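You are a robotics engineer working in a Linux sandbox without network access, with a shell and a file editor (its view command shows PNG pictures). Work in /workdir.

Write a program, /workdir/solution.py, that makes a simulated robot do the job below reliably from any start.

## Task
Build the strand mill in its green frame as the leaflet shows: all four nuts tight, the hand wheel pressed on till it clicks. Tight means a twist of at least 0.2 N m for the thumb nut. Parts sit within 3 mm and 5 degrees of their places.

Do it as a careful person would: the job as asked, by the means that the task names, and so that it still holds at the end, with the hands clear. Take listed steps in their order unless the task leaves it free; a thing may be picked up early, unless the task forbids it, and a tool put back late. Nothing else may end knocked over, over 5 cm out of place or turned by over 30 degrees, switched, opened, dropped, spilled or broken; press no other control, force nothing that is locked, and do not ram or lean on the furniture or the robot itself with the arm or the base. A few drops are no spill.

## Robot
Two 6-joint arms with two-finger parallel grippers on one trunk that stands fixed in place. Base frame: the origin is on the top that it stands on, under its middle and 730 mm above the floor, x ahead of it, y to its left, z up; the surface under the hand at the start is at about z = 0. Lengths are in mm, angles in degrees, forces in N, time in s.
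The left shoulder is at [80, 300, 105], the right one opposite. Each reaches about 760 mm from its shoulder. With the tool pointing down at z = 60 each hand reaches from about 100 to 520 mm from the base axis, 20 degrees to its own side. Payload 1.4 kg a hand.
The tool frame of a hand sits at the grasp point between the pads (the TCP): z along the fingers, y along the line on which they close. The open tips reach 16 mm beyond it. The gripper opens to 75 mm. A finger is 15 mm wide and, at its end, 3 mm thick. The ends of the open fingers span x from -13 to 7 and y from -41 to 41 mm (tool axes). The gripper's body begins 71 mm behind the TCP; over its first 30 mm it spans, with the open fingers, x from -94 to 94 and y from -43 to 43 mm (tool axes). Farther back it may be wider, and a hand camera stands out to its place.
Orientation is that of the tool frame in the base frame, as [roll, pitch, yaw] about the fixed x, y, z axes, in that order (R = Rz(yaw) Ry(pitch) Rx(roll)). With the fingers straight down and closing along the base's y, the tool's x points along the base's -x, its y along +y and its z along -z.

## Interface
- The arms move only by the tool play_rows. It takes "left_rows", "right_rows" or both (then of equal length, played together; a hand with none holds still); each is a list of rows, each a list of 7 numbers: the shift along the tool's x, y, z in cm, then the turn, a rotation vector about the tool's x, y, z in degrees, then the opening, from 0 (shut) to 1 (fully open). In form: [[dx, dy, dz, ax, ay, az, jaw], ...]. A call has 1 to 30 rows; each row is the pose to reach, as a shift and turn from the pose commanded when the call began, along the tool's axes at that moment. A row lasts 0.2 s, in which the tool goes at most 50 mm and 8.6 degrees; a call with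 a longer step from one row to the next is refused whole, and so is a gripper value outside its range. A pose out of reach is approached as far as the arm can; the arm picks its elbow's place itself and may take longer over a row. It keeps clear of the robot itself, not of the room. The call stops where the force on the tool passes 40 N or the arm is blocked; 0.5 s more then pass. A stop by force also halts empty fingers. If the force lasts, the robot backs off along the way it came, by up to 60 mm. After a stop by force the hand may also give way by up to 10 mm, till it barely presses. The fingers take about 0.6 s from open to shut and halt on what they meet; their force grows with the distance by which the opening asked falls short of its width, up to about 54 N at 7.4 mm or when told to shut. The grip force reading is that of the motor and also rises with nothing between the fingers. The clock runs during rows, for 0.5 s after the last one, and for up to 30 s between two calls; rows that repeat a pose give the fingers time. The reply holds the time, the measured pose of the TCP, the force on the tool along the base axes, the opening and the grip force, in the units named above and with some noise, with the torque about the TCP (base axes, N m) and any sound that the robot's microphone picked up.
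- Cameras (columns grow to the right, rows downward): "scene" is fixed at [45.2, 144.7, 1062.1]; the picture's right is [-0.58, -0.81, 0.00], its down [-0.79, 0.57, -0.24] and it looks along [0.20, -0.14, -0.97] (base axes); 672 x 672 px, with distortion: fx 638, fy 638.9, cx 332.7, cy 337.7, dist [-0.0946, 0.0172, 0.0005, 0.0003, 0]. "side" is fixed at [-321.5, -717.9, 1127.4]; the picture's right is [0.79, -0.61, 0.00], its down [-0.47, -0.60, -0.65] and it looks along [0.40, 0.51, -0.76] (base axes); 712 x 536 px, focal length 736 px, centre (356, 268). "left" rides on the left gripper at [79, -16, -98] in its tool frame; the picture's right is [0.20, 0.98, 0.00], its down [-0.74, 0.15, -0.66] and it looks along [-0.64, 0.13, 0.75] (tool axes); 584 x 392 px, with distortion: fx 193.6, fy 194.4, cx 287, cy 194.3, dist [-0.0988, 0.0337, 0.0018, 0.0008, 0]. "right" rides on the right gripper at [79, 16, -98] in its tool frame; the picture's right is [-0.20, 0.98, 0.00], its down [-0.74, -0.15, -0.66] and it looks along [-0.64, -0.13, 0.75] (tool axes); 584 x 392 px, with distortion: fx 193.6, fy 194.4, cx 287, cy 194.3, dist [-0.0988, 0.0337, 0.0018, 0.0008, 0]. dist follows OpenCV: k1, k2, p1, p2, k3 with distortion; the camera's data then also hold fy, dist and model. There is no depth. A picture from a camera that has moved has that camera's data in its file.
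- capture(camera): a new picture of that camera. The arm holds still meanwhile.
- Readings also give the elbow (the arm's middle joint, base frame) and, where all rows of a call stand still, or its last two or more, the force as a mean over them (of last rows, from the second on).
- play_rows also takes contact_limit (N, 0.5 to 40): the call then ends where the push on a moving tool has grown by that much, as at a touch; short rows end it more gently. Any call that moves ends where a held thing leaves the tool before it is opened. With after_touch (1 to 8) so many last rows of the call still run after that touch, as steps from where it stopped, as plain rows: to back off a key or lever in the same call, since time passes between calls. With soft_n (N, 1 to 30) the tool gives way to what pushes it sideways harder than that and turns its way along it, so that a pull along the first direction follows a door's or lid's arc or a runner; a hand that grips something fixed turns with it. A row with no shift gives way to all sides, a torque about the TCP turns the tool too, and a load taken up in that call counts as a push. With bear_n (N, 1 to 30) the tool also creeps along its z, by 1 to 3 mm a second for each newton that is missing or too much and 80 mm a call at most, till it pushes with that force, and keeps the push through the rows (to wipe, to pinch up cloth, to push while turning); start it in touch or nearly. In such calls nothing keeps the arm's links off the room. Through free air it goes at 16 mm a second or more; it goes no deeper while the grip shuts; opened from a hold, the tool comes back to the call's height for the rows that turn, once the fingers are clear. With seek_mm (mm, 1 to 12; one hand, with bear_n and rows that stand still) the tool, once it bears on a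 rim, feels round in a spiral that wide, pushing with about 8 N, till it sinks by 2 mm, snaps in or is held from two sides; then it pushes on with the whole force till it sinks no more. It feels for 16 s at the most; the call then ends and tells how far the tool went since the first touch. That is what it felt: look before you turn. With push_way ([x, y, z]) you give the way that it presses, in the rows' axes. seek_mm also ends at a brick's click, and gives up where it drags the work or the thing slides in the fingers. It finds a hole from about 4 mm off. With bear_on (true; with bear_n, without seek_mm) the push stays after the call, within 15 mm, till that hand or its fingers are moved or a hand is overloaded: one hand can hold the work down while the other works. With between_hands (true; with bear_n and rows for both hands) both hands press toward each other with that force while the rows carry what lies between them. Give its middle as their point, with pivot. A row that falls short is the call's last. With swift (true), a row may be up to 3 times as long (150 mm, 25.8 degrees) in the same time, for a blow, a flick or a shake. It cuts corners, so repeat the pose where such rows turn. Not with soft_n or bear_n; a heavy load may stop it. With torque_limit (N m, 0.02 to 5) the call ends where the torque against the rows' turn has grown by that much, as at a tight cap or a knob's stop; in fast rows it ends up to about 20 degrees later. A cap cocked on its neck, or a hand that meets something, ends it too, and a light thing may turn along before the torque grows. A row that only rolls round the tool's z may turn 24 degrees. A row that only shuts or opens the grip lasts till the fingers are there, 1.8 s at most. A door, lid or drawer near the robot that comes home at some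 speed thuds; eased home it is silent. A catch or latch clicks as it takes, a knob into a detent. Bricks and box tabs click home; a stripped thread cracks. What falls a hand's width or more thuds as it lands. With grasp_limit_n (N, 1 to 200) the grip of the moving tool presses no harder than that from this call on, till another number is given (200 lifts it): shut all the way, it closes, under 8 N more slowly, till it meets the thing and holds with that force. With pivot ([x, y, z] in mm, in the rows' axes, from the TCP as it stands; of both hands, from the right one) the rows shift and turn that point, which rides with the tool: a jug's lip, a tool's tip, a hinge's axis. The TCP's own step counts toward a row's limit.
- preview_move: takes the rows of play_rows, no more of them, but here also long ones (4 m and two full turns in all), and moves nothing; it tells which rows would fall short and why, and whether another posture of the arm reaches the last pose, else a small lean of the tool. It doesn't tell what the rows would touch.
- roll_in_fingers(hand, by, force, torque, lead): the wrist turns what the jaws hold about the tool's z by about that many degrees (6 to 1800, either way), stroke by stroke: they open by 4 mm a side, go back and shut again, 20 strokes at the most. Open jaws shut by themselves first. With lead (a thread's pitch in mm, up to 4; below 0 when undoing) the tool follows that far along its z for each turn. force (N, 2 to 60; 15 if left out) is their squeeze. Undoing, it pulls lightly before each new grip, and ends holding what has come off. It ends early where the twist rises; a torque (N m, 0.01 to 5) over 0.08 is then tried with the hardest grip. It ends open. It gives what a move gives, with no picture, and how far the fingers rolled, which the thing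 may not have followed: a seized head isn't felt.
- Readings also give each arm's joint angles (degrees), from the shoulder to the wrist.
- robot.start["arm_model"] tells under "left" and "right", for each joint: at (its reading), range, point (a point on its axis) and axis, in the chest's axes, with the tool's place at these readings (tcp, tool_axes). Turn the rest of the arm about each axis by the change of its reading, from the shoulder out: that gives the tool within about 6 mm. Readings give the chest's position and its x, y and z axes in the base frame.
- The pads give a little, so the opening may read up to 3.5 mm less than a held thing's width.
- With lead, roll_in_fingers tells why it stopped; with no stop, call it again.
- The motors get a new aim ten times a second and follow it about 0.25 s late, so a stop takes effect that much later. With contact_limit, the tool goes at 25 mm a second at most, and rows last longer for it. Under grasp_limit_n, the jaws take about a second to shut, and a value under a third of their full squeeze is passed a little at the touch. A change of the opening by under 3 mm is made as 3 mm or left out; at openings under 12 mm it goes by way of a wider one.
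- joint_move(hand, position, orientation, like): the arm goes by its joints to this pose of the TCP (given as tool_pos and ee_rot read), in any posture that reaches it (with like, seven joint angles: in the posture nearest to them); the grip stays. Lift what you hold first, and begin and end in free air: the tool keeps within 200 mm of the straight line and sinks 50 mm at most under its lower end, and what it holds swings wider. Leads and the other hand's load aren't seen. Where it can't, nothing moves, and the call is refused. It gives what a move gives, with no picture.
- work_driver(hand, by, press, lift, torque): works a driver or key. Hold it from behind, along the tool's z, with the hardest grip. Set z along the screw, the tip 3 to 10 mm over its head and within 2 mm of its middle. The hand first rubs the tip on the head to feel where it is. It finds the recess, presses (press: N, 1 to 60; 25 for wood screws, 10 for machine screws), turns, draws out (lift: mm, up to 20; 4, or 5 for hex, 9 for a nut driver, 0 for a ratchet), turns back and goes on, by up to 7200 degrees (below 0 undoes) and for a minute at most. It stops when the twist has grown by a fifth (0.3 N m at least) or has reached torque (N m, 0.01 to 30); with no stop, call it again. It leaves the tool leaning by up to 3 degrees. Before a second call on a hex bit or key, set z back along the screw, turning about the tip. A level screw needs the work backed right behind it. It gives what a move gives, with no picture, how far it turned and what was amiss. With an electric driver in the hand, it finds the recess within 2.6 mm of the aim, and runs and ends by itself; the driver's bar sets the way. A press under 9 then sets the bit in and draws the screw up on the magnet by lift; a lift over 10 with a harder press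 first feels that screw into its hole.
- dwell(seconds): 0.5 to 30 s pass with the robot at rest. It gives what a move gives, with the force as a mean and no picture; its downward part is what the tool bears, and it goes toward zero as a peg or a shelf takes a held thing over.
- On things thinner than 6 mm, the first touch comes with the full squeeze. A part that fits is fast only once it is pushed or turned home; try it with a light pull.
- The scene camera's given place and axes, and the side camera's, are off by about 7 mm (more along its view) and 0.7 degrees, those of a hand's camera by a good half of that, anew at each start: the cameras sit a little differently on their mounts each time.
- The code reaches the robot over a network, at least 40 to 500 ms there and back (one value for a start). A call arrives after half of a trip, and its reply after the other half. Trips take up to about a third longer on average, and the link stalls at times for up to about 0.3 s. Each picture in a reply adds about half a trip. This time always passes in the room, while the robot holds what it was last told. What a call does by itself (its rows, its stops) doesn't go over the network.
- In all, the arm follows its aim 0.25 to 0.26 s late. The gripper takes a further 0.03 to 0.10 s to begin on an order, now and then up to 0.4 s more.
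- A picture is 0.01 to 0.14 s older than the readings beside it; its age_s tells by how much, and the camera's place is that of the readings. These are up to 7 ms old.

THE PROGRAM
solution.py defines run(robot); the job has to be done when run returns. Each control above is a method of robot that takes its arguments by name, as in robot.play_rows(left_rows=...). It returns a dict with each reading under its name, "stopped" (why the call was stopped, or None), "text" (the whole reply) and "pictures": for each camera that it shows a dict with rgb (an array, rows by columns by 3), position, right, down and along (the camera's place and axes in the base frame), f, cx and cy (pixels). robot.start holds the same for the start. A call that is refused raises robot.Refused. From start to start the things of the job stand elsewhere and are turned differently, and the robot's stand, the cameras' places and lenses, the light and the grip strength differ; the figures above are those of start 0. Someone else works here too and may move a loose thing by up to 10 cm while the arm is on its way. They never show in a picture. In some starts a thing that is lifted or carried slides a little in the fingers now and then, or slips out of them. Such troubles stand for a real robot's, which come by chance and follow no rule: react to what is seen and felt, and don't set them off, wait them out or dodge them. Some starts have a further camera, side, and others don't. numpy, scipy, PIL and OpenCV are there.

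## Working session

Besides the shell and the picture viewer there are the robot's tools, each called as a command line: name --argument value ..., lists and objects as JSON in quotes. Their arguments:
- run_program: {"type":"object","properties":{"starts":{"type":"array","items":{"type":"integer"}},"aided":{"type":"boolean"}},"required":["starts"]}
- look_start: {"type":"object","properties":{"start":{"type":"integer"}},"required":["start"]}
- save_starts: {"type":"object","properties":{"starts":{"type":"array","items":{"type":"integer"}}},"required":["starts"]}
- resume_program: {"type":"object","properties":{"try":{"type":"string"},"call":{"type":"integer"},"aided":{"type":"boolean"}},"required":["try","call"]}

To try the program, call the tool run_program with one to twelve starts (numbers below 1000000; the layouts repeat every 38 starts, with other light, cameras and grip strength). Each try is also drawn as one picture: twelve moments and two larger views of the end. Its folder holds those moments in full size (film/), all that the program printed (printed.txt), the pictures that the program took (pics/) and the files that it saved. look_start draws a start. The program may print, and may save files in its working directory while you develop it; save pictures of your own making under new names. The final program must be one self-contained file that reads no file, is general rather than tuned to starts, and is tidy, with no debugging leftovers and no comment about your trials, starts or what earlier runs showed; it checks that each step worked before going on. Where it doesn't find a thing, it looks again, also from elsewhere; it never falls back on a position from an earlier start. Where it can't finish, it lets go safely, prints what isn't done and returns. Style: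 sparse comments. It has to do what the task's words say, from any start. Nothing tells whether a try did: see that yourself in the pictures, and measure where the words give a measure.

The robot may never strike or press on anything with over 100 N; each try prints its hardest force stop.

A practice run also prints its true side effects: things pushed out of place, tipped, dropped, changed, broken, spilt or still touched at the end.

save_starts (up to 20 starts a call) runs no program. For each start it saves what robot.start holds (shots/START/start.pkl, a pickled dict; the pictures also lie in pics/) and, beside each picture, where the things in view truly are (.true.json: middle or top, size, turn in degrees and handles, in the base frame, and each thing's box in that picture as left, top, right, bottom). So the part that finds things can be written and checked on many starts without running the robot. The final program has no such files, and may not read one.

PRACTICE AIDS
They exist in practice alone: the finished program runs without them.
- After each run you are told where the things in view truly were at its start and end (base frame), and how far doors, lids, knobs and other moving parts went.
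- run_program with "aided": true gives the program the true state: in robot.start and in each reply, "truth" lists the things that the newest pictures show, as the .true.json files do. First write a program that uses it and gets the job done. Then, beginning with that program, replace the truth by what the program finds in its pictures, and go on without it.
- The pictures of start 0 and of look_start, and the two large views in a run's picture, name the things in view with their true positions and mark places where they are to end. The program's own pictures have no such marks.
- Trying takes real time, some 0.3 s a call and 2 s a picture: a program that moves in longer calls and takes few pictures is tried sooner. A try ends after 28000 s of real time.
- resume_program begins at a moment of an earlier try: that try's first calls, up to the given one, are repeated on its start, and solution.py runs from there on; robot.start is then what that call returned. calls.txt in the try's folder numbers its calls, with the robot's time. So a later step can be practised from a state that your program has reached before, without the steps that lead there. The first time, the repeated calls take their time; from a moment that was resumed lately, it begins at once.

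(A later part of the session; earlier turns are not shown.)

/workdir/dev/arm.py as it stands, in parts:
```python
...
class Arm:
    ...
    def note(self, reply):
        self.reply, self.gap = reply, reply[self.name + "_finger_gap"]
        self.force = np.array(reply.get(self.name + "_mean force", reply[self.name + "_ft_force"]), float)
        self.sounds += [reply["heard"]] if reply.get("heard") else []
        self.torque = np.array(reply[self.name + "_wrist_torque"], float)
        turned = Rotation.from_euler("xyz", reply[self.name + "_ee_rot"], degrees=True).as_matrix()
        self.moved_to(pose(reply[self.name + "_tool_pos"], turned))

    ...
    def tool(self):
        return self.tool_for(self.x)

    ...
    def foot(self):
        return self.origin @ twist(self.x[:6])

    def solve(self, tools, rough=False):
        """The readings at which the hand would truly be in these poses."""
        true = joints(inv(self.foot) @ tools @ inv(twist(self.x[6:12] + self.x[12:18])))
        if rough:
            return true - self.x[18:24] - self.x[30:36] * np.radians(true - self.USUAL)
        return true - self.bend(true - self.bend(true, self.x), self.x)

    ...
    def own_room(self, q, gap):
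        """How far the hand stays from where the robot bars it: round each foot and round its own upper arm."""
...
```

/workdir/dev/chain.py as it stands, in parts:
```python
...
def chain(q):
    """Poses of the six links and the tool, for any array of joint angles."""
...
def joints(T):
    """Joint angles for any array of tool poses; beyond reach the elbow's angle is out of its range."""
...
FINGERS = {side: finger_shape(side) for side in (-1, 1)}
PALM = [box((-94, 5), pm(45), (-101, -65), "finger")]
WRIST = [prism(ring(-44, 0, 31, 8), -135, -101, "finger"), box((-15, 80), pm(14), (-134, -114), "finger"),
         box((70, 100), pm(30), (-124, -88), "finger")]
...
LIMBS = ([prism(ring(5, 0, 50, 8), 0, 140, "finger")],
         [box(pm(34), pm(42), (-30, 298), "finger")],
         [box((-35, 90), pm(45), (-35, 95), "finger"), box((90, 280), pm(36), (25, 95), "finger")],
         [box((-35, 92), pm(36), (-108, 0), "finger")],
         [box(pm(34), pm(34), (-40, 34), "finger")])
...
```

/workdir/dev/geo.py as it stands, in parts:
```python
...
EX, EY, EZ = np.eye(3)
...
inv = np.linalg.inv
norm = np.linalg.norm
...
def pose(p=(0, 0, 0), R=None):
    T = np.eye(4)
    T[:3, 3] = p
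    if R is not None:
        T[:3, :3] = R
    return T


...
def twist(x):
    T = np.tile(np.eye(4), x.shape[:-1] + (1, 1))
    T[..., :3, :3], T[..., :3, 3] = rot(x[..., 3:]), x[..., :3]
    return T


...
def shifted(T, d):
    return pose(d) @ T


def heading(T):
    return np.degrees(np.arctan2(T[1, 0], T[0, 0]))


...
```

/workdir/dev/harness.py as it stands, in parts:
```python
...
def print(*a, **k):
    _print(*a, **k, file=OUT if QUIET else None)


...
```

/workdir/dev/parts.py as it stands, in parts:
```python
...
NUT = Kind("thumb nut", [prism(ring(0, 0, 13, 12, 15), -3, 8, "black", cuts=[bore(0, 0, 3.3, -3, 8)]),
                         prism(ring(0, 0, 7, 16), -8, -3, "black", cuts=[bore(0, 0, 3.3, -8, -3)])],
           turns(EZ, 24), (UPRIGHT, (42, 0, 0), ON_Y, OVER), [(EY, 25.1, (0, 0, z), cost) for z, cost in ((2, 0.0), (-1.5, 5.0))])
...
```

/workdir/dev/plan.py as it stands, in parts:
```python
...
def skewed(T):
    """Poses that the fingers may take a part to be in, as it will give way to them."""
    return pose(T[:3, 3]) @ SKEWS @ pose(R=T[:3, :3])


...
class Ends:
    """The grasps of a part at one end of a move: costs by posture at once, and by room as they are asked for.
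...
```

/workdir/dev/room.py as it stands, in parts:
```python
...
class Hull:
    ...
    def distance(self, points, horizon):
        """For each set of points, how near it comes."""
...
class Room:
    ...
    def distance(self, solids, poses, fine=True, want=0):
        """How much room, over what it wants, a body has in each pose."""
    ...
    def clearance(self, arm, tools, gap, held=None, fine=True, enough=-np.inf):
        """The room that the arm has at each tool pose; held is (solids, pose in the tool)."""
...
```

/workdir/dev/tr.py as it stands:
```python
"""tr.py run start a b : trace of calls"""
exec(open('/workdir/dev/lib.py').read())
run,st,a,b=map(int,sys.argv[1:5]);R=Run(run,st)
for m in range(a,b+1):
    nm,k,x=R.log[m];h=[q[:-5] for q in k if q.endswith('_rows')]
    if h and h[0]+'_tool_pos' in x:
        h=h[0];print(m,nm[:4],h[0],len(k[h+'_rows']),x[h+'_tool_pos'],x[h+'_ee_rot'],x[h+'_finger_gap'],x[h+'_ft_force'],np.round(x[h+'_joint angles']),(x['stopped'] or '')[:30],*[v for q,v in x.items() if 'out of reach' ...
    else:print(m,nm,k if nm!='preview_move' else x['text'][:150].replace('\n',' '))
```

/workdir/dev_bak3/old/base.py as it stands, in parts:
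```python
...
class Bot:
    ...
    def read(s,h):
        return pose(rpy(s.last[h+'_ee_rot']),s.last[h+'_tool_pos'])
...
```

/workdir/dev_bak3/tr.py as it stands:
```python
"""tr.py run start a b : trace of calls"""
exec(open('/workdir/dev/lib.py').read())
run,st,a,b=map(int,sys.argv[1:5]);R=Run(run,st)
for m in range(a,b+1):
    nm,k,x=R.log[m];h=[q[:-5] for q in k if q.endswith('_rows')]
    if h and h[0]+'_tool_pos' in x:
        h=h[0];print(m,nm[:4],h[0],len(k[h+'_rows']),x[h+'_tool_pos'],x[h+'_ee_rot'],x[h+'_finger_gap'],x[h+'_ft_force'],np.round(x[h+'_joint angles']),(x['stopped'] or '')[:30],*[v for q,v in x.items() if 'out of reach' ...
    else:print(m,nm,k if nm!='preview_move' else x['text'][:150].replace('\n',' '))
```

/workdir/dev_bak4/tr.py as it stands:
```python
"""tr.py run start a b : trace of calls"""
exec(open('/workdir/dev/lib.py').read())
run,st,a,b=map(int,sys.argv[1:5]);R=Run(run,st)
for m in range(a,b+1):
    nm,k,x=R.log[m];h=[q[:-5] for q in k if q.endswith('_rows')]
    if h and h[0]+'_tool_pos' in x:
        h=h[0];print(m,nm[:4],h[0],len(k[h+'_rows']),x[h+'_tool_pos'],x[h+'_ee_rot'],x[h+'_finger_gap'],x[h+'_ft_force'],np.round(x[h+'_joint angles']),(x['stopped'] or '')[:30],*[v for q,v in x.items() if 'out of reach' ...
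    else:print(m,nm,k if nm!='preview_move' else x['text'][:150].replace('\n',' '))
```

View /workdir/runs/032_start63/film.png

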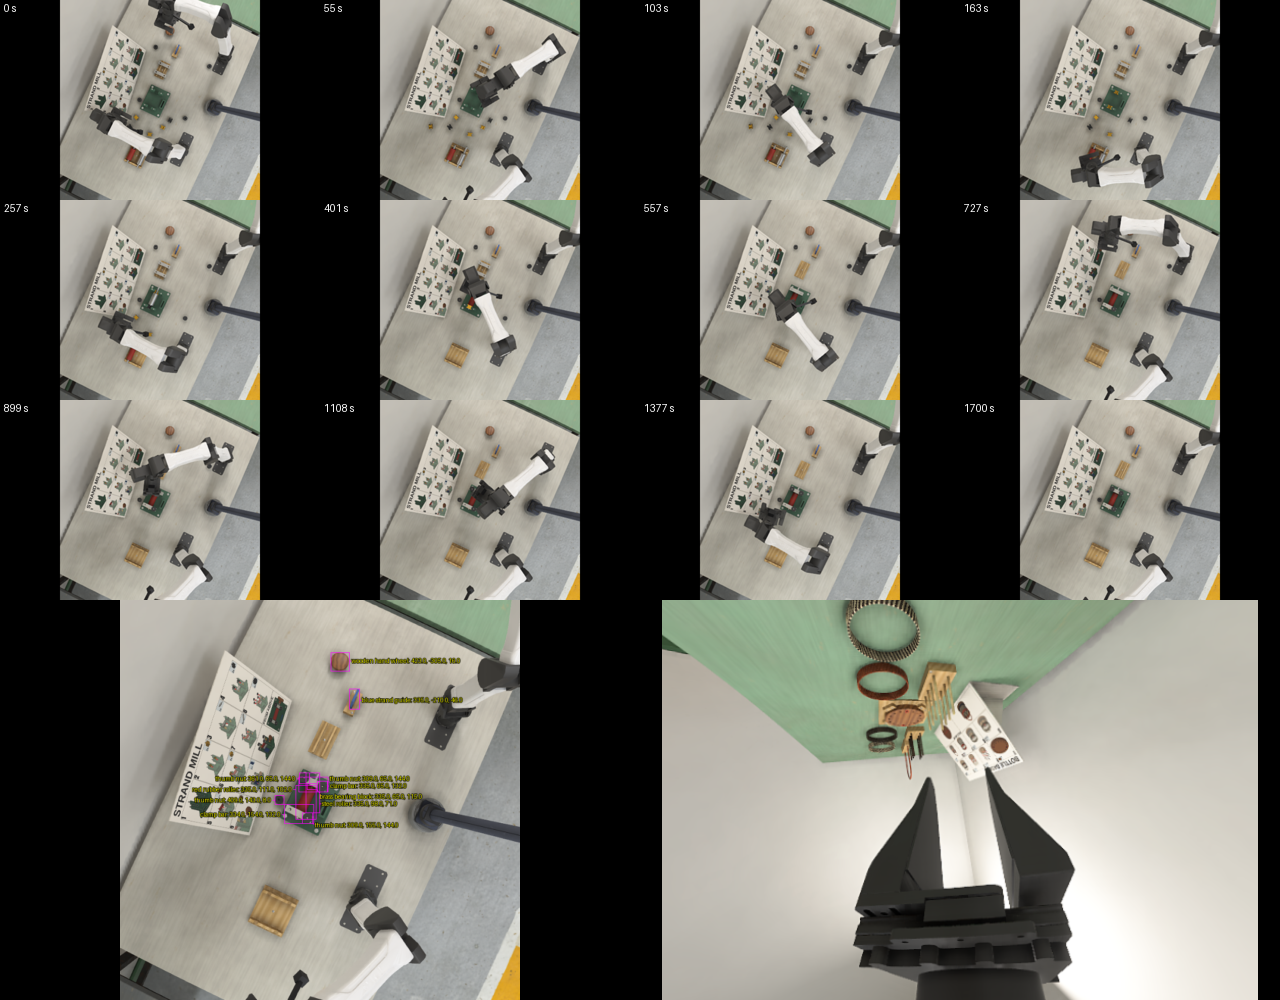

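```bash
cd /workdir/dev && cat room.py chain.py; cat p6.py; tail -30 ../runs/032_start63/out.txt | cut -c1-200
```

```text
# ---------------------------------------------------------------- keeping clear

class Hull:
    """Convex solids as planes, corners and points along their edges."""

    def __init__(self, solids, spacing=8):
        self.planes = [np.c_[s.normals, -s.offsets].astype(np.float32) for s in solids]
        self.corners = np.vstack([s.points for s in solids])
        self.lo, self.hi = self.corners.min(0), self.corners.max(0)
        self.wires = {fine: wire(solids, spacing * (1 if fine else 2.5)) for fine in (False, True)}

    def distance(self, points, horizon):
        """For each set of points, how near it comes."""
        flatted = points.reshape(-1, 3)
        near = np.flatnonzero(((flatted > self.lo - horizon) & (flatted < self.hi + horizon)).all(1))
        out = np.full(len(flatted), horizon, np.float32)
        if len(near):
            lifted = np.vstack([flatted[near].T, np.ones(len(near))]).astype(np.float32)
            out[near] = np.minimum(np.min([(planes @ lifted).max(0) for planes in self.planes], 0), horizon)
        return out.reshape(points.shape[:-1]).min(-1)


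# The wall behind the table, what hangs on it, and the neighbouring tables' things.
BEYOND = [[box((385, 600), pm(900), (0, 700))], [box((60, 600), pm(900), (560, 700))]] + [
    [box(pm(600), (s * 740, s * 900), (0, 240))] for s in (-1, 1)]
HULLS = {}


def hull(solids):
    if id(solids) not in HULLS:
        HULLS[id(solids)] = solids, Hull(solids, 4 if solids in FINGERS.values() else 20 if solids in LIMBS else 8)
    return HULLS[id(solids)][1]


class Room:
    """The table and a list of (solids, pose, room to leave) as obstacles."""
    HORIZON = 24

    def __init__(self, items, floor=0.0):
        self.floor = floor
        self.items = [(hull(solids), inv(T), pad) for solids, T, pad in items]
        corners = [carry(T, hull(solids).corners) for solids, T, _ in items]
        self.corners = corners
        self.lo = np.array([c.min(0) - pad for c, (_, _, pad) in zip(corners, items)])
        self.hi = np.array([c.max(0) + pad for c, (_, _, pad) in zip(corners, items)])

    def distance(self, solids, poses, fine=True, want=0):
        """How much room, over what it wants, a body has in each pose."""
        body, horizon = hull(solids), self.HORIZON + want
        cloud = carry(poses, body.wires[fine])
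        out = np.minimum(cloud[..., 2].min(1) - self.floor, horizon)
        lo, hi = cloud.min(1)[:, None] - horizon, cloud.max(1)[:, None] + horizon
        near = ((self.lo < hi) & (self.hi > lo)).all(2)
        for k in np.flatnonzero(near.any(0)):
            (other, into, pad), rows = self.items[k], near[:, k]
            out[rows] = np.min([out[rows], other.distance(carry(into, cloud[rows]), horizon + pad) - pad,
                                body.distance(carry(inv(poses[rows]), self.corners[k]), horizon + pad) - pad], 0)
        return out - want

    def clearance(self, arm, tools, gap, held=None, fine=True, enough=-np.inf):
        """The room that the arm has at each tool pose; held is (solids, pose in the tool)."""
        tools = np.reshape(tools, (-1, 4, 4))
        links = arm.foot @ chain(joints(inv(arm.foot) @ tools))
        bodies = [(PALM, tools, 3), (WRIST, tools, 6)]
        bodies += [(FINGERS[side], tools @ pose(EY * side * gap / 2), 0) for side in (-1, 1)]
        bodies += [(LIMBS[k], links[:, k], 10) for k in (3, 2)] + ([(held[0], tools @ held[1], 0)] if held else [])
        room = np.full(len(tools), float(self.HORIZON))
        for solids, poses, want in bodies:
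            room = np.minimum(room, self.distance(solids, poses, fine, want))
            if np.any(room < enough):
                return room
        return np.minimum(room, arm.own_room(arm.solve(tools, rough=True), gap))

# ---------------------------------------------------------------- the arm's geometry, from the foot of its first axis

LINKS = ((0, 0, 0), (20, 0, 105), (0, 0, 264), (245.05, 0, 59.9), (0, 0, -74), (0, 0, 0))
AXES = (2, 1, 1, 1, 0, 2)
FLANGE = pose((-44, 0, -166.3), DOWN)
LOWEST = np.array([-140, -55, -62, -178, -88, -118])
HIGHEST = np.array([140, 118, 85, -2, 88, 118])
STIFFNESS = np.array([2.5, 3.5, 3.5, 0.22, 0.165, 0.165])  # N m a degree
MASSES = ((1, (0, 0, 132), 1.4), (2, (122, 0, 30), 1.0), (3, (0, 0, -37), 0.45), (4, (0, 0, -20), 0.4),
          (5, (0, 0, -66), 0.7))


def chain(q):
    """Poses of the six links and the tool, for any array of joint angles."""
    q = np.radians(q)
    T, out = np.eye(4), []
    for j, (link, axis) in enumerate(zip(LINKS, AXES)):
        step = np.tile(pose(link), q.shape[:-1] + (1, 1))
        a, b = (axis + 1) % 3, (axis + 2) % 3
        step[..., a, a] = step[..., b, b] = np.cos(q[..., j])
        step[..., b, a] = np.sin(q[..., j])
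        step[..., a, b] = -step[..., b, a]
        T = T @ step
        out.append(T)
    return np.stack(out + [T @ FLANGE], -3)


def joints(T):
    """Joint angles for any array of tool poses; beyond reach the elbow's angle is out of its range."""
    wrist = T @ inv(FLANGE)
    x, y, z = (wrist[..., k, 3] for k in range(3))
    swing = np.arctan2(y, x)
    c, s = np.cos(swing)[..., None], np.sin(swing)[..., None]
    ahead, side = c * wrist[..., 0, :3] + s * wrist[..., 1, :3], c * wrist[..., 1, :3] - s * wrist[..., 0, :3]
    pitch = np.arctan2(ahead[..., 2], wrist[..., 2, 2])
    pitch = np.where(pitch > 2, pitch - 2 * np.pi, pitch)
    r = np.hypot(x, y) - LINKS[4][2] * np.sin(pitch) - LINKS[1][0]
    h = z - LINKS[4][2] * np.cos(pitch) - LINKS[1][2]
    upper, fore = LINKS[2][2], norm(LINKS[3])
    bend = np.arccos(np.clip((r * r + h * h - upper ** 2 - fore ** 2) / (2 * upper * fore), -1, 1))
    shoulder = np.arctan2(r, h) - np.arctan2(fore * np.sin(bend), upper + fore * np.cos(bend))
    elbow = bend - np.arctan2(LINKS[3][0], LINKS[3][2])
    return np.degrees(np.stack([swing, shoulder, elbow, pitch - shoulder - elbow, -np.arcsin(np.clip(side[..., 2], -1, 1)),
                                np.arctan2(side[..., 0], side[..., 1])], -1))


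def leeway(q):
    return np.minimum(q - LOWEST, HIGHEST - q).min(-1)


def levers(q, way):
    """Torque on each joint, in N m, for each newton that the hand pushes along a way (in the foot's axes)."""
    links = chain(q)
    axes = np.stack([links[..., j, :3, axis] for j, axis in enumerate(AXES)], -2)
    return np.cross(axes, links[..., 6:, :3, 3] - links[..., :6, :3, 3]) @ way / 1000


def gravity(q, load):
    """Torque of the arm's weight and its load on each joint, in N m."""
    links = chain(q)
    torque = np.zeros(np.shape(q))
    for link, at, mass in MASSES + ((6, (0, 0, 0), load),):
        centre = links[..., link, :3, :] @ (*at, 1)
        for j in range(min(link + 1, 6)):
            moment = np.cross(centre - links[..., j, :3, 3], -0.00981 * mass * EZ)
            torque[..., j] += (moment * links[..., j, :3, AXES[j]]).sum(-1)
    return torque


def finger_shape(side):
    levels = [[(6.3, 0, 16.6), (-6.4, 0, 16.6), (5.3, 3.4, 16.6), (-5.4, 3.4, 16.6)]]
    for z, front, back, ridge, thick in ((-3, 8.2, -27, 0.8, 9.5), (-25, 4.2, -46.5, 3.9, 15.7),
                                         (-52, 4.7, -75, 2.6, 28.4), (-66, 4.7, -90, 2.6, 32)):
        y = 0.063 * (15 - z)
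        levels.append([(front, y, z), (back, y, z), (ridge, thick, z), (back + 3, y + 3, z)])
    return [Solid(np.array(a + b) * (1, side, 1), "finger") for a, b in zip(levels, levels[1:])]


FINGERS = {side: finger_shape(side) for side in (-1, 1)}
PALM = [box((-94, 5), pm(45), (-101, -65), "finger")]
WRIST = [prism(ring(-44, 0, 31, 8), -135, -101, "finger"), box((-15, 80), pm(14), (-134, -114), "finger"),
         box((70, 100), pm(30), (-124, -88), "finger")]
SIGHT_LINE = [Solid([(x, y, z) for x, w, z in ((75, 16, -92), (20, 3, -10), (19, 3, -12)) for y in pm(w)], "finger")]
LIMBS = ([prism(ring(5, 0, 50, 8), 0, 140, "finger")],
         [box(pm(34), pm(42), (-30, 298), "finger")],
         [box((-35, 90), pm(45), (-35, 95), "finger"), box((90, 280), pm(36), (25, 95), "finger")],
         [box((-35, 92), pm(36), (-108, 0), "finger")],
         [box(pm(34), pm(34), (-40, 34), "finger")])
FOOT = [box(pm(38), pm(102), (0, 12), "finger"), box(pm(40), pm(42), (0, 70), "finger")]
MAST = [prism(ring(0, 0, 50, 12), 0, 65, "finger"), prism(ring(0, 0, 36, 8), 65, 120, "finger"),
        Solid([(x + dx, y, z) for x, y in ring(0, 0, 28, 8) for dx, z in ((5, 100), (-160, 560))], "finger")]


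def hand_scene(T, gap):
    return [(FINGERS[side], T @ pose(EY * side * gap / 2)) for side in (-1, 1)] + [(PALM, T)]
exec(open('p1.py').read().split("if __name__")[0])
def follow(s,qs,*a,**k): s.q=np.array(qs[-1],float);s.path=np.array(qs)
Arm.follow=follow
for n in map(int,sys.argv[1:]):
  b=fake(n);L=b.arms[1]
  for part in [p for p in b.parts if not p.holder and min(norm(p.T[:2,3]-a.foot[:2,3]) for a in b.arms)<185 or norm(carry(L.base@inv(L.foot),p.T[:3,3]))<150]:
    step=[s for s in b.steps if s[0].kind is part.kind][0]
    for k in range(3):
      t=time.time();m=b.plan([part],step);o=[n,part.kind.name,carry(L.base@inv(L.foot),part.T[:3,3]).round(),'%.0f'%m.cost,'%.1fs'%(time.time()-t)]
      if m.cost<np.inf:
        a=m.arm;T=part.T@m.grasp;a.q=a.parked;a.gap=a.jaw=75
        o+=[a.name,bool(m.seat),a.solve(T).round(),a.own_room(a.solve(np.array([shifted(T,EZ*z) for z in (0,15,32)])),opening(m.width)).round()]
        t=time.time()
        try:b.travel(a,shifted(T,EZ*LIFT),opening(m.width));o+=['way %.0f'%a.own_room(a.path,75).min(),'%.1fs'%(time.time()-t)]
        except Trouble:o+=['NO WAY']
        a.snags.append(T);a.q=a.parked
      print(*o,flush=True)
      if m.cost<25 or m.cost==np.inf:break
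  review thumb nut [73.07 31.92  8.  ] 0.29
# 720 done t=1504
>> TROUBLE 720 there is no way to take a thumb nut
  recognise 722 [('thumb', '0.82/53', '1.0'), ('thumb', '0.83/48', '1.0'), ('thumb', '0.61/29', '-1.0')]
  recognise 724 [('thumb', '0.82/53 0.81/49', '1.0'), ('thumb', '0.81/49 0.83/53', '1.0'), ('thumb', '0.83/48 0.81/45', '1.0')]
  locate thumb nut 0.79 a0.87 n51 s0.4 True 724 [-0.01 -0.06  0.1 ] [-0.    0.01  0.18  0.   -0.01  0.  ]
  review thumb nut [72.87 32.06  8.  ] 0.30
# 724 done t=1545
>> TROUBLE 724 there is no way to take a thumb nut
  recognise 726 [('thumb', '0.82/51', '1.0'), ('thumb', '0.82/48', '1.0'), ('thumb', '0.60/29', '-1.0')]
  recognise 728 [('thumb', '0.82/51 0.82/49', '1.0'), ('thumb', '0.82/49 0.82/51', '1.0'), ('thumb', '0.82/48 0.82/45', '1.0')]
  locate thumb nut 0.79 a0.88 n51 s0.4 True 728 [-0.04 -0.05  0.05] [-0.    0.01  0.21 -0.   -0.    0.  ]
  review thumb nut [72.96 31.77  8.  ] 0.29
# 728 done t=1585
>> TROUBLE 728 there is no way to take a thumb nut
  recognise 730 [('thumb', '0.78/49', '1.0'), ('thumb', '0.78/44', '1.0'), ('thumb', '0.55/25', '-1.0')]
  recognise 732 [('thumb', '0.83/50 0.78/49', '1.0'), ('thumb', '0.78/49 0.83/50', '1.0'), ('thumb', '0.78/44 0.83/46', '1.0')]
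  locate thumb nut 0.81 a0.87 n52 s0.4 True 732 [-0.02 -0.04  0.09] [-0.    0.    0.19 -0.   -0.01  0.  ]
  review thumb nut [73.17 31.43  8.  ] 0.30
# 732 done t=1625
>> TROUBLE 732 there is no way to take a thumb nut
  recognise 734 [('thumb', '0.82/52', '1.0'), ('thumb', '0.82/48', '1.0'), ('thumb', '0.62/30', '-1.0')]
  recognise 736 [('thumb', '0.82/52 0.81/49', '1.0'), ('thumb', '0.81/49 0.82/52', '1.0'), ('thumb', '0.81/44 0.82/48', '1.0')]
  locate thumb nut 0.78 a0.87 n50 s0.4 True 736 [-0.02 -0.06  0.1 ] [-0.    0.01  0.21  0.   -0.01  0.  ]
  review thumb nut [73.43 31.9   8.  ] 0.31
# 736 done t=1666
>> TROUBLE 736 there is no way to take a thumb nut
>> GAVE UP there is no way to take a thumb nut
>> done 13 of 16
>> calls 737 cpu 1267
```

```bash
cd /workdir/dev && cat lib.py dbg.py p1.py; cat geo.py | sed -n 1,127p | grep -n "^def \|^class " ; grep -n "LEAFLET" find.py | head
```

```text
for _f in ['geo','see','parts','chain','room','find','arm','bench','plan','job','harness','dbg']:
    exec(compile(open(f'/workdir/dev/{_f}.py').read(),_f,'exec'))
import pickle,glob,json,sys,time
from mont import mont,label
np.set_printoptions(precision=2,suppress=True,linewidth=200)
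class Run:
    def __init__(s,run,st=''):
        s.dir=sorted(glob.glob(f'/workdir/runs/{int(run):03d}_start{st}' if st!='' else f'/workdir/runs/{int(run):03d}_*')+glob.glob(f'/workdir/runs/{int(run):03d}_start{st}_*'))[0]
        log,s.notes,s.check=pickle.load(open(s.dir+'/log.pkl','rb'))
        s.log={n:(name,k,r) for n,name,k,r in log}
    def pic(s,n,cam=None):
        ps=s.log[n][2]['pictures'];p=ps[cam] if cam else list(ps.values())[0]
        return dict(p,rgb=cv2.imdecode(p['rgb'],cv2.IMREAD_UNCHANGED))
    def pics(s,a=1,b=1e9): return [n for n,(name,k,r) in s.log.items() if r['pictures'] and a<=n<=b]
    def job(s,n): return thaw(s.check[n][1])
    def draw(s,n,sc=1,crop=None,tags=None,centre=None,dots=True):
        im=cv2.resize(s.pic(n)['rgb'][...,::-1],None,fx=sc,fy=sc,interpolation=cv2.INTER_CUBIC);allp=[];names=[]
        last={}
        for m,tag,uv,tr,ms,T in s.notes:
            if m==n and (tags is None or any(t in tag for t in tags)): last[tag]=uv,tr,ms
        for tag,(uv,tr,ms) in last.items():
            if 'frame' not in tag or len(last)==1: allp.append(uv)
            names.append(tag)
            for p,t,m in zip((uv+.5)*sc-.5,tr,ms):
                col=(255,0,0) if t<.03 else (0,0,255) if abs(m)>1 else (0,255,255)
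                if dots:cv2.circle(im,tuple(int(x) for x in p*16),9,col,-1,cv2.LINE_AA,4)
        if crop:
            w,h=(crop,crop) if np.isscalar(crop) else crop
            if centre is not None:c=np.array(centre)*sc
            elif allp:p=np.vstack(allp);c=(p.min(0)+p.max(0))/2*sc
            else:c=np.array(im.shape[1::-1])/2
            x=int(np.clip(c[0]-w//2,0,max(0,im.shape[1]-w)));y=int(np.clip(c[1]-h//2,0,max(0,im.shape[0]-h)))
            im=im[y:y+h,x:x+w]
        return label(im,f'{n} '+','.join(names))
def readT(r,h):
    return pose(r[h+'_tool_pos'],Rotation.from_euler('xyz',r[h+'_ee_rot'],degrees=True).as_matrix())
def draw(shot,raw,items,sc=2,crop=None,tag=''):
    im=cv2.resize(raw[...,::-1],None,fx=sc,fy=sc,interpolation=cv2.INTER_CUBIC)
    allp=[]
    for o,T in items:
        uv=shot.pixels(carry(T,o.points));allp.append(uv)
        tr=getattr(o,'trust',np.ones(len(uv)));ms=o.miss(shot,T) if hasattr(o,'found') else 0*tr
        for p,t,m in zip((uv+.5)*sc-.5,tr,ms):
            col=(255,0,0) if t<.03 else (0,0,255) if abs(m)>1 else (0,255,255)
            cv2.circle(im,tuple(int(x) for x in p*16),10,col,-1,cv2.LINE_AA,4)
    if crop:
        p=np.vstack(allp);c=((p.min(0)+p.max(0))/2*sc).astype(int) if len(p) else shot.size*sc//2
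        x=int(np.clip(c[0]-crop//2,0,max(0,im.shape[1]-crop)));y=int(np.clip(c[1]-crop//2,0,max(0,im.shape[0]-crop)))
        im=im[y:y+crop,x:x+crop]
    return label(im,tag)
exec(open('/workdir/dev/lib.py').read())
import f2,io,contextlib
class FakeRobot:
    def preview_move(s,**k):return {'text':''}
KN={'brass':BRASS,'spacer':SPACER,'steel':STEEL,'red':RED,'clamp':BAR,'nut':NUT,'wheel':WHEEL,'guide':GUIDE}
def truthM(th):
    g=[t for t in th if 'guide' in t['name']][0]
    return flat(*g['centre'][:2],0,g['yaw']+90)@flat(0,320)
def true_parts(th,Mt):
    out=[]
    for x in th:
        k=[v for n,v in KN.items() if n in x['name']]
        if not k:continue
        k=k[0];c=carry(inv(Mt),np.array(x['centre']));yaw=x['yaw']+90-heading(Mt)
        if k in(STEEL,RED):T=pose((c[0],335,25))
        elif k is WHEEL:T=flat(c[0],c[1],25)
        else:T=flat(*c,yaw)@pose(R=rot(OVER if x['tilt']>120 else UPRIGHT))
        out.append(Part(k,T))
    return out
def fake(n):
    r=FakeRobot();r.start=pickle.load(open(f'../shots/{n}/start.pkl','rb'))
    with contextlib.redirect_stdout(io.StringIO()):b=Job(r)
    th=f2.truth(n);Mt=truthM(th);b.margin=0
    for a in b.arms:a.origin=inv(Mt)@a.base;a.q=a.parked
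    b.parts=true_parts(th,Mt);b.leaflet=f2.R[n][2] if n!=6 else flat(160,0)
    b.holders={HOLDERS[0]:flat(-50,335),HOLDERS[1]:flat(0,-320),HOLDERS[2]:flat(30,-185)}
    return b
if __name__=='__main__':
  for n in map(int,sys.argv[1:]) if sys.argv[1:] else f2.R:
    b=fake(n);o=[];t=time.time()
    for step in b.steps:
        for _ in range(10):
            empty=[s for s in step if not s.part]
            if not empty:break
            parts=[p for p in b.parts if p.state=='loose' and p.kind is step[0].kind]
            if not parts:o.append('none');break
            m=b.plan(parts,empty)
            if m.cost==np.inf:o.append(step[0].kind.name[:3]+':----');break
            o.append('%s%s:%s%.0f'%('' if m.seat else '>',m.part.kind.name[:3],m.arm.name[0].upper(),m.cost)+('/%d'%m.fall if m.fall else ''))
            m.part.T=m.rest
            if m.seat:m.seat.part=m.part;m.part.state='placed'
    print(n,*o,'%.0fs'%(time.time()-t),flush=True)
19:def rot(v):
23:def rotvec(R):
27:def pose(p=(0, 0, 0), R=None):
35:def flat(x, y, z=0.0, yaw=0.0):
39:def twist(x):
45:def untwist(T):
49:def carry(T, p):
53:def shifted(T, d):
57:def heading(T):
61:def unit(v):
65:def ramp(x, a, b):
71:class Solid:
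106:def prism(outline, lo, hi, paint=None, axis=2, **more):
111:def box(xs, ys, zs, paint=None, **more):
115:def ring(a, b, r, sides=24, phase=0.0):
120:def pm(x):
124:def wire(solids, spacing):
6:LEAFLET = [prism([(-6, 0), (195, 0), (195, 30), (150, 272), (136, 272)], -213, 213, "steel", axis=1)]
```

```bash
cd /workdir/dev && cat > c1.py <<'EOF'
exec(open('/workdir/dev/lib.py').read())
for run,st in ((32,63),(32,4),(32,53)):
    R=Run(run,st);ks=sorted(R.check)
    n=ks[-1] if st!=53 else max(k for k in ks if k<=824)
    b=R.job(n);b.robot=None
    part=[p for p in b.parts if p.state=='loose' and p.kind is NUT][0]
    print(st,n,'part',part.T[:3,3],'leaflet',b.leaflet[:2,3],heading(b.leaflet),'squeeze',b.squeeze,[a.foot[:2,3] for a in b.arms], 'snags',[len(a.snags) for a in b.arms])
    for a in b.arms:
        room=b.room(a,[part]);E=Ends(a,room,NUT,skewed(part.T))
        ok=np.isfinite(E.costs);print(' ',a.name,'posture ok',ok.sum(),'of',ok.size)
        T=E.tools[ok]
        if not len(T):continue
        idx=np.arange(len(T))[::max(1,len(T)//1500)]
        T=T[idx]
        c=np.min([room.clearance(a,shifted(T,EZ*z),37,fine=False) for z in (1.5,15,32)],0)
        for k in np.argsort(-c)[:3]:
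            t=T[k];links=a.foot@chain(joints(inv(a.foot)@t))
            det={'palm':room.distance(PALM,t[None],True,3),'wrist':room.distance(WRIST,t[None],True,6),'f':[room.distance(FINGERS[s],(t@pose(EY*s*18.5))[None]) for s in (-1,1)],'limb':[room.distance(LIMBS[j],links[j][None],True,10) for j in (3,2)],'own':a.own_room(a.solve(t,rough=True),37)}
            print('   ',c[k].round(1),'z',t[:3,2],'y',t[:3,1],'q',a.solve(t).round(),{k:np.round(np.ravel(v),1).tolist() for k,v in det.items()})
EOF
python3 c1.py
```

```text
63 736 part [73.43 31.9   8.  ] leaflet [138. -42.] 9.999999999999998 squeeze 6 [array([-257.2 ,  188.08]), array([-271.16, -410.49])] snags [0, 0]
  left posture ok 6820 of 34560
    0.2 z [ 0. -0. -1.] y [0.97 0.25 0.  ] q [-30.  31.  -1. -34.  -2. -43.] {'palm': [3.9], 'wrist': [7.5], 'f': [-0.5, 3.4], 'limb': [0.6, 24.0], 'own': [160.5]}
    -0.1 z [ 0. -0. -1.] y [0.87 0.49 0.  ] q [-28.  32.  -4. -33.  -2. -30.] {'palm': [10.4], 'wrist': [-0.1], 'f': [0.9, 3.4], 'limb': [5.7, 24.0], 'own': [143.9]}
    -0.1 z [ 0. -0. -1.] y [0.87 0.49 0.  ] q [-28.  32.  -3. -34.  -2. -30.] {'palm': [10.4], 'wrist': [-0.1], 'f': [-0.1, -0.1], 'limb': [5.1, 24.0], 'own': [145.1]}
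  right posture ok 2135 of 34560
    -0.7 z [ 0.01  0.57 -0.82] y [-0.95  0.27  0.18] q [ 46.  54. -38. -44.  23.  18.] {'palm': [3.6], 'wrist': [6.2], 'f': [-2.2, 0.9], 'limb': [-0.1, 24.0], 'own': [183.3]}
    -1.0 z [-0.13  0.69 -0.71] y [-0.98  0.01  0.19] q [ 43.  52. -32. -50.  37.  31.] {'palm': [1.5], 'wrist': [0.6], 'f': [-2.5, 0.4], 'limb': [2.9, 22.6], 'own': [218.1]}
    -1.0 z [-0.14  0.63 -0.76] y [-0.98  0.01  0.19] q [ 44.  57. -43. -40.  34.  33.] {'palm': [3.6], 'wrist': [11.6], 'f': [-2.5, 0.5], 'limb': [4.1, 24.0], 'own': [192.2]}
4 851 part [-290.68 -256.85    8.  ] leaflet [170.  10.] -3.0000000000000004 squeeze 6 [array([-269.29,  191.12]), array([-290.83, -412.95])] snags [0, 0]
  left posture ok 1114 of 34560
    -0.7 z [-0.32 -0.6  -0.73] y [ 0.94 -0.3  -0.17] q [-85.  20.  23. -83. -22. -10.] {'palm': [17.2], 'wrist': [0.9], 'f': [4.2, -2.2], 'limb': [18.0, 24.0], 'own': [1.4]}
    -2.0 z [-0.23 -0.63 -0.74] y [ 0.96 -0.29 -0.06] q [-87.  18.  25. -85. -15. -11.] {'palm': [11.2], 'wrist': [-2.0], 'f': [1.9, -0.2], 'limb': [10.5, 22.5], 'own': [3.4]}
    -2.1 z [-0.22 -0.63 -0.75] y [ 0.96 -0.29 -0.03] q [-88.  18.  26. -86. -14. -12.] {'palm': [9.9], 'wrist': [-2.4], 'f': [-2.0, -3.2], 'limb': [7.7, 18.6], 'own': [2.8]}
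  right posture ok 273 of 34560
    -0.6 z [-0.19 -0.13 -0.97] y [-0.98  0.04  0.19] q [ 79.  -2.  43. -28.  12.  13.] {'palm': [-0.8], 'wrist': [24.0], 'f': [-1.4, 6.0], 'limb': [8.8, 24.0], 'own': [2.2]}
    -2.7 z [-0.19 -0.16 -0.97] y [-0.98  0.04  0.19] q [ 80.  -1.  42. -27.  11.  13.] {'palm': [-2.7], 'wrist': [24.0], 'f': [-1.4, 4.5], 'limb': [6.6, 24.0], 'own': [4.4]}
    -3.3 z [-0.19 -0.13 -0.97] y [-0.98  0.04  0.19] q [ 80.  -2.  44. -29.  12.  13.] {'palm': [-3.6], 'wrist': [24.0], 'f': [-4.8, 2.8], 'limb': [8.0, 24.0], 'own': [1.5]}
53 824 part [-267.43 -333.68    8.  ] leaflet [150.  -6.] 2.0 squeeze 3.0 [array([-223.1 ,  143.49]), array([-229.4 , -464.97])] snags [0, 0]
  left posture ok 748 of 34560
    -16.6 z [-0.02 -0.19 -0.98] y [-0.39 -0.9   0.18] q [-100.   35.   -7.  -41.   -0. -106.] {'palm': [8.7], 'wrist': [-11.7], 'f': [-0.8, 3.7], 'limb': [-16.2, -22.4], 'own': [0.9]}
    -19.6 z [-0.   -0.19 -0.98] y [-0.39 -0.9   0.18] q [-101.   35.   -7.  -41.    1. -106.] {'palm': [7.8], 'wrist': [-12.2], 'f': [-0.8, 3.7], 'limb': [-10.5, -25.6], 'own': [1.0]}
    -20.1 z [ 0.37 -0.47 -0.8 ] y [-0.61 -0.77  0.16] q [-110.   31.   15.  -68.   30. -114.] {'palm': [5.8], 'wrist': [1.1], 'f': [-2.0, 4.0], 'limb': [-17.5, -27.0], 'own': [7.4]}
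  right posture ok 237 of 34560
    1.6 z [ 0.48 -0.37 -0.79] y [-0.61 -0.79  0.  ] q [123.  20.  33. -17. -11.  13.] {'palm': [9.3], 'wrist': [24.0], 'f': [0.9, 0.9], 'limb': [18.4, 2.1], 'own': [2.2]}
    1.6 z [ 0.48 -0.37 -0.79] y [-0.61 -0.79  0.  ] q [123.  20.  33. -17. -11.  13.] {'palm': [9.3], 'wrist': [24.0], 'f': [0.9, 0.9], 'limb': [18.4, 2.1], 'own': [2.2]}
    1.6 z [ 0.48 -0.37 -0.79] y [-0.61 -0.79  0.  ] q [123.  20.  33. -17. -11.  13.] {'palm': [9.3], 'wrist': [24.0], 'f': [0.9, 0.9], 'limb': [18.4, 2.1], 'own': [2.2]}
```

```bash
cd /workdir/dev && grep -n "^plan thumb" ../runs/032_start{53,55,60}/out.txt | cut -c1-140; grep -n "does not get to" -B8 ../runs/032_start55/out.txt | cut -c1-170; python3 - <<'EOF'
exec(open('/workdir/dev/lib.py').read())
R=Run(32,18)
print([ (n,R.log[n][0]) for n in range(355,365) if n in R.log])
# largest steps in accepted calls: geodesic vs rotvec difference
g=[];d=[]
for n,(name,k,r) in R.log.items():
    if name=='play_rows':
        rows=np.array([v for a,v in k.items() if a.endswith('_rows')][0]);v=np.vstack([np.zeros(3),rows[:,3:6]])
        Rs=Rotation.from_rotvec(v,degrees=True);g.append(np.degrees((Rs[:-1].inv()*Rs[1:]).magnitude()).max());d.append(norm(np.diff(v,axis=0),axis=1).max())
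print(np.sort(g)[-8:],np.sort(d)[-8:])
EOF
sed -n 355,364p ../runs/032_start18/calls.txt | cut -c1-250
```

```text
../runs/032_start53/out.txt:448:plan thumb nut [  52.19 -266.89    8.  ] left back left thumb nut 4 0.0
../runs/032_start53/out.txt:454:plan thumb nut [  52.11 -270.28    8.  ] left back left thumb nut 4 0.0
../runs/032_start53/out.txt:503:plan thumb nut [ 102.68 -201.48    8.  ] left front left thumb nut 5 0.0
../runs/032_start53/out.txt:508:plan thumb nut [ 105.2  -200.15    8.  ] left front left thumb nut 5 0.0
../runs/032_start53/out.txt:557:plan thumb nut [93.61 53.46  8.  ] left back right thumb nut 5 0.0
../runs/032_start53/out.txt:562:plan thumb nut [94.16 50.04  8.  ] left back right thumb nut 5 0.0
../runs/032_start53/out.txt:611:plan thumb nut [-270.97 -331.93    8.  ] right None 55 0.0
../runs/032_start53/out.txt:658:plan thumb nut [-267.87 -334.      8.  ] right None 60 0.0
../runs/032_start53/out.txt:673:plan thumb nut [-169.6   -89.5    10.63] left front right thumb nut 2 0.0
../runs/032_start55/out.txt:424:plan thumb nut [  45.58 -359.8     8.  ] right back right thumb nut 5 0.0
../runs/032_start55/out.txt:429:plan thumb nut [  44.09 -362.53    8.  ] right back right thumb nut 5 0.0
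../runs/032_start55/out.txt:481:plan thumb nut [-153.66  -27.2     8.  ] right front right thumb nut 5 0.0
../runs/032_start55/out.txt:487:plan thumb nut [-153.42  -29.1     8.  ] right front right thumb nut 5 0.0
../runs/032_start55/out.txt:537:plan thumb nut [ 141.1 -302.7    8. ] right front left thumb nut 7 0.0
../runs/032_start55/out.txt:542:plan thumb nut [ 144.34 -306.18    8.  ] right front left thumb nut 7 0.0
../runs/032_start55/out.txt:592:plan thumb nut [-259.19 -172.8     8.  ] right None 35 0.0
../runs/032_start55/out.txt:597:plan thumb nut [-258.24 -173.46    8.  ] left back left thumb nut 31 0.0
../runs/032_start55/out.txt:602:plan thumb nut [-259.45 -171.52    8.  ] left back left thumb nut 29 0.0
../runs/032_start60/out.txt:370:plan thumb nut [-130.92  -30.17    8.  ] left front left thumb nut 5 0.0
../runs/032_start60/out.txt:377:plan thumb nut [-130.45  -30.82    8.  ] left front left thumb nut 5 0.0
../runs/032_start60/out.txt:426:plan thumb nut [-180.43 -129.96    8.  ] left back left thumb nut 5 0.0
../runs/032_start60/out.txt:433:plan thumb nut [-180.57 -131.      8.  ] left back left thumb nut 5 0.0
../runs/032_start60/out.txt:483:plan thumb nut [ 85.56 -92.96   8.  ] left front right thumb nut 5 0.0
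../runs/032_start60/out.txt:488:plan thumb nut [ 90.41 -92.15   8.  ] left front right thumb nut 5 0.0
../runs/032_start60/out.txt:536:plan thumb nut [-311.35 -266.45    8.  ] right back right thumb nut 22 0.0
../runs/032_start60/out.txt:541:plan thumb nut [-315.54 -262.43    8.  ] right back right thumb nut 16 0.0
323-# 330 done t=476
324-plan brass block [ 16.84 108.98  13.  ] right upper right brass block 6 9.0
325-  recognise 334 [('brass', '0.57/43', '-1.0'), ('brass', '0.57/26', '-1.0'), ('brass', '0.55/12', '1.0')]
326-  locate brass block 0.53 a0.69 n51 s0.4 True 334 [ 0.26 -0.17 -0.13] [-0.05 -0.   -0.14 -0.04 -0.01  0.04]
327-  review brass block [ 16.79 107.07  13.  ] 0.11
328-# 334 done t=489
329-plan brass block [ 16.79 107.07  13.  ] right upper right brass block 8 9.0
330-  locate brass block 0.49 a0.73 n74 s0.5 True 336 [ 0.41 -0.93 -1.05] [-0.05 -0.   -0.12 -0.07  0.01  0.03]
331:>> TROUBLE 340 the right hand does not get to the brass block
[(355, 'play_rows'), (356, 'play_rows'), (357, 'play_rows'), (358, 'capture'), (359, 'play_rows'), (361, 'play_rows'), (362, 'capture'), (363, 'play_rows'), (364, 'capture')]
[7.96 7.96 7.97 7.98 7.98 7.98 7.99 7.99] [  8.     8.     8.01   8.02   8.04   8.31   9.   356.  ]
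355 500.1 s play_rows
356 501.6 s play_rows
357 503.0 s play_rows
358 503.1 s capture
359 508.6 s play_rows
360 513.8 s play_rows
361 514.0 s capture
362 517.5 s play_rows
363 517.7 s capture
364 519.1 s play_rows
```

```bash
cd /workdir/dev && python3 tr.py 32 55 334 346 | cut -c1-220; sed -n 331,350p ../runs/032_start55/out.txt | cut -c1-170
```

```text
334 capture {'camera': 'right'}
335 play r 7 [343.7, 135.4, 72.5] [175.7, 25.5, 172.0] 34.9 [-3.5, -6.3, -1.7] [ 60.  52.   0.  41.  72. 112.  64.] 
336 capture {'camera': 'right'}
337 play r 3 [343.5, 134.7, 57.6] [176.6, 25.3, 173.0] 34.9 [0.1, 0.6, -1.0] [ 60.  52.   0.  44.  70. 112.  63.] 
338 play r 2 [345.1, 136.8, 60.9] [175.9, 25.6, 173.0] 34.9 [-2.5, -3.2, -1.5] [ 60.  52.   0.  44.  69. 112.  63.] 
339 play r 2 [343.6, 133.6, 56.9] [176.4, 25.1, 173.5] 34.9 [2.7, 5.7, 0.6] [ 59.  52.   0.  46.  68. 111.  62.] 
340 play r 2 [345.4, 137.4, 62.3] [175.9, 25.3, 173.3] 34.9 [-2.8, -5.4, -1.2] [ 59.  53.   0.  43.  70. 111.  62.] 
341 play r 3 [346.4, 138.8, 73.9] [175.5, 25.5, 173.1] 34.9 [-3.1, -5.5, -1.2] [ 59.  54.   0.  38.  73. 111.  62.] 
342 play r 30 [216.6, -602.8, 370.0] [-179.1, 53.8, 117.0] 34.9 [1.0, 2.4, -4.1] [-62.  -5.   0.  64.  68.  92.   1.] 
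343 play l 21 [345.3, 135.1, 88.4] [-178.4, 16.5, 107.4] 74.9 [-0.8, -0.2, 2.1] [ 29.  10.   0. 101.  58.  78. -43.] 
344 capture {'camera': 'left'}
345 play l 11 [343.1, 124.6, 58.1] [176.4, 26.4, 171.2] 34.9 [-1.0, -0.2, 1.2] [ 36.   4.   0. 117.  37. 105.  25.] 
346 capture {'camera': 'left'}
>> TROUBLE 340 the right hand does not get to the brass block
plan brass block [ 17.3  107.96  13.  ] left upper right brass block 9 9.0
  recognise 344 [('brass', '0.66/74', '-1.0'), ('brass', '0.66/67', '-1.0'), ('brass', '0.65/19', '1.0')]
  locate brass block 0.65 a0.82 n81 s0.5 True 344 [0.08 0.15 0.03] [-0.05 -0.   -0.2  -0.01  0.03 -0.  ]
  review brass block [ 15.67 108.1   13.  ] 0.21
  review thumb nut [-155.24  -30.1     8.  ] 0.24
# 344 done t=508
plan brass block [ 15.67 108.1   13.  ] left upper right brass block 9 9.0
  locate brass block 0.70 a0.75 n96 s0.8 True 346 [ 2.18 -1.49  0.  ] [-0.19 -0.04 -0.31  0.06 -0.01 -0.04]
  locate brass block 0.72 a0.76 n108 s0.8 True 350 [-0.33  0.6   0.13] [-0.18  0.04 -0.23  0.04  0.01 -0.03]
  locate brass block 0.78 a0.82 n127 s0.6 True 352 [0.16 0.28 0.21] [ 0.11  0.06  0.13  0.03  0.04 -0.02]
  gap 18.4 18.8 55.5
  grip 0.67 n92 s0.7 355 [ 0.08 -0.05 -0.55  0.06 -0.02 -0.05] free 0.67 n92 [ 0.35 -0.1  -1.16  0.08 -0.02 -0.14]
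  frame left 0.68 n185 s2.0 True 358 [ 0.18 -0.89 -0.18 -0.06 -0.11  0.09]
  grip 0.64 n87 s0.6 358 [-0.15  0.07  0.33 -0.02  0.01  0.05] free 0.64 n87 [-0.3   0.11  0.57 -0.01 -0.    0.11]
  hover 42 [ 0.81  0.58  0.77 -0.12 -0.02  0.17] -> [-0.15  0.06 -0.77  0.32 -0.1  -0.15]
  frame left 0.67 n201 s1.0 True 363 [ 0.11 -0.1   0.27 -0.01 -0.05  0.04]
  grip 0.61 n77 s0.3 363 [ 0.08 -0.03 -0.1   0.04  0.02  0.03] free 0.61 n77 [ 0.12 -0.04 -0.17  0.06  0.04  0.06]
  hover 31 [-1.09 -0.83 -0.43  0.15 -0.23 -0.18] -> [ 0.55 -0.91  0.7  -0.17 -0.21 -0.01]
  press 27.0 lag [-0.04 -0.58 -0.93] force [ 1.9 -2.9  1.2] 364
```

```bash
cd /workdir/dev && cat > c2.py <<'EOF'
exec(open('/workdir/dev/lib.py').read())
R=Run(32,55);b=R.job(334);a=b.arms[1];print('x',a.x[18:].reshape(4,6),'trim',a.trim,'play',a.play)
aim=a.aim
for n in range(335,342):
    name,k,r=R.log[n]
    if name!='play_rows':continue
    row=np.array(k['right_rows'])[-1];aim=aim@twist(row[:6]*(10,10,10,1,1,1))
    qa=joints(inv(a.base)@aim);a.note(r);print(n,'aim',qa,'read-aim',a.q-qa,'play',a.play,'tool',a.tool[:3,3])
EOF
python3 c2.py
```

```text
x [[-0.29  0.74  1.23  3.4   1.51  0.51]
 [ 0.    0.04  0.01 -0.23  0.67  0.  ]
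 [ 0.   -0.23 -0.32 -0.17 -0.36  0.18]
 [-0.08 -0.    0.   -0.01 -0.03  0.  ]] trim [ 0.  0. -0. -0.  0.  0.] play [ 0.44 -1.    1.   -0.69 -0.84 -0.33]
335 aim [ 59.58  52.87 -49.93 -16.97 -21.47 -63.78] read-aim [ 0.03 -0.43  0.53 -0.58 -0.14 -0.07] play [-1.  1. -1.  1.  1.  1.] tool [ 12.94 108.72  64.63]
337 aim [ 59.47  52.28 -46.02 -20.58 -21.28 -62.7 ] read-aim [ 0.13  0.12  0.04  0.25 -0.31 -0.47] play [-1.  1.  1. -1.  1.  1.] tool [ 12.67 107.57  49.97]
338 aim [ 59.38  52.17 -46.02 -20.81 -21.05 -62.37] read-aim [ 0.18  0.11 -0.4   0.18 -0.48 -0.44] play [-1.    0.45 -1.   -1.    1.    1.  ] tool [ 14.31 109.77  53.  ]
339 aim [ 59.32  52.15 -45.72 -20.8  -20.86 -62.3 ] read-aim [ 0.09 -0.57  1.37 -0.72 -0.29 -0.14] play [-1. -1.  1. -1.  1.  1.] tool [ 12.7  106.43  49.2 ]
340 aim [ 59.36  52.61 -46.87 -20.18 -20.94 -62.48] read-aim [ 0.1   0.17 -0.82  0.32 -0.22  0.02] play [-1.  1. -1.  1.  1.  1.] tool [ 14.64 110.48  54.45]
341 aim [ 59.34  53.72 -51.65 -16.92 -20.83 -62.23] read-aim [ 0.12  0.05 -0.49  0.12 -0.37 -0.24] play [-1.  1. -1.  1.  1.  1.] tool [ 15.72 112.23  65.87]
```

```bash
cd /workdir/dev && sed -n 1,68p geo.py
```

```text
import contextlib
import itertools
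from functools import cached_property

import cv2
import numpy as np
from scipy.sparse.csgraph import dijkstra
from scipy.spatial import ConvexHull
from scipy.spatial.transform import Rotation

# ---------------------------------------------------------------- poses (mm, degrees)

EX, EY, EZ = np.eye(3)
DOWN = np.diag([-1.0, 1.0, -1.0])
inv = np.linalg.inv
norm = np.linalg.norm


def rot(v):
    return Rotation.from_rotvec(v, degrees=True).as_matrix()


def rotvec(R):
    return Rotation.from_matrix(R[..., :3, :3]).as_rotvec(degrees=True)


def pose(p=(0, 0, 0), R=None):
    T = np.eye(4)
    T[:3, 3] = p
    if R is not None:
        T[:3, :3] = R
    return T


def flat(x, y, z=0.0, yaw=0.0):
    return pose((x, y, z), rot(EZ * yaw))


def twist(x):
    T = np.tile(np.eye(4), x.shape[:-1] + (1, 1))
    T[..., :3, :3], T[..., :3, 3] = rot(x[..., 3:]), x[..., :3]
    return T


def untwist(T):
    return np.concatenate([T[..., :3, 3], rotvec(T)], -1)


def carry(T, p):
    return np.asarray(p) @ T[..., :3, :3].swapaxes(-1, -2) + (T[:3, 3] if T.ndim == 2 else T[..., None, :3, 3])


def shifted(T, d):
    return pose(d) @ T


def heading(T):
    return np.degrees(np.arctan2(T[1, 0], T[0, 0]))


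def unit(v):
    return v / np.maximum(norm(v, axis=-1, keepdims=True), 1e-9)


def ramp(x, a, b):
    return np.clip((x - a) / (b - a), 0, 1)
```

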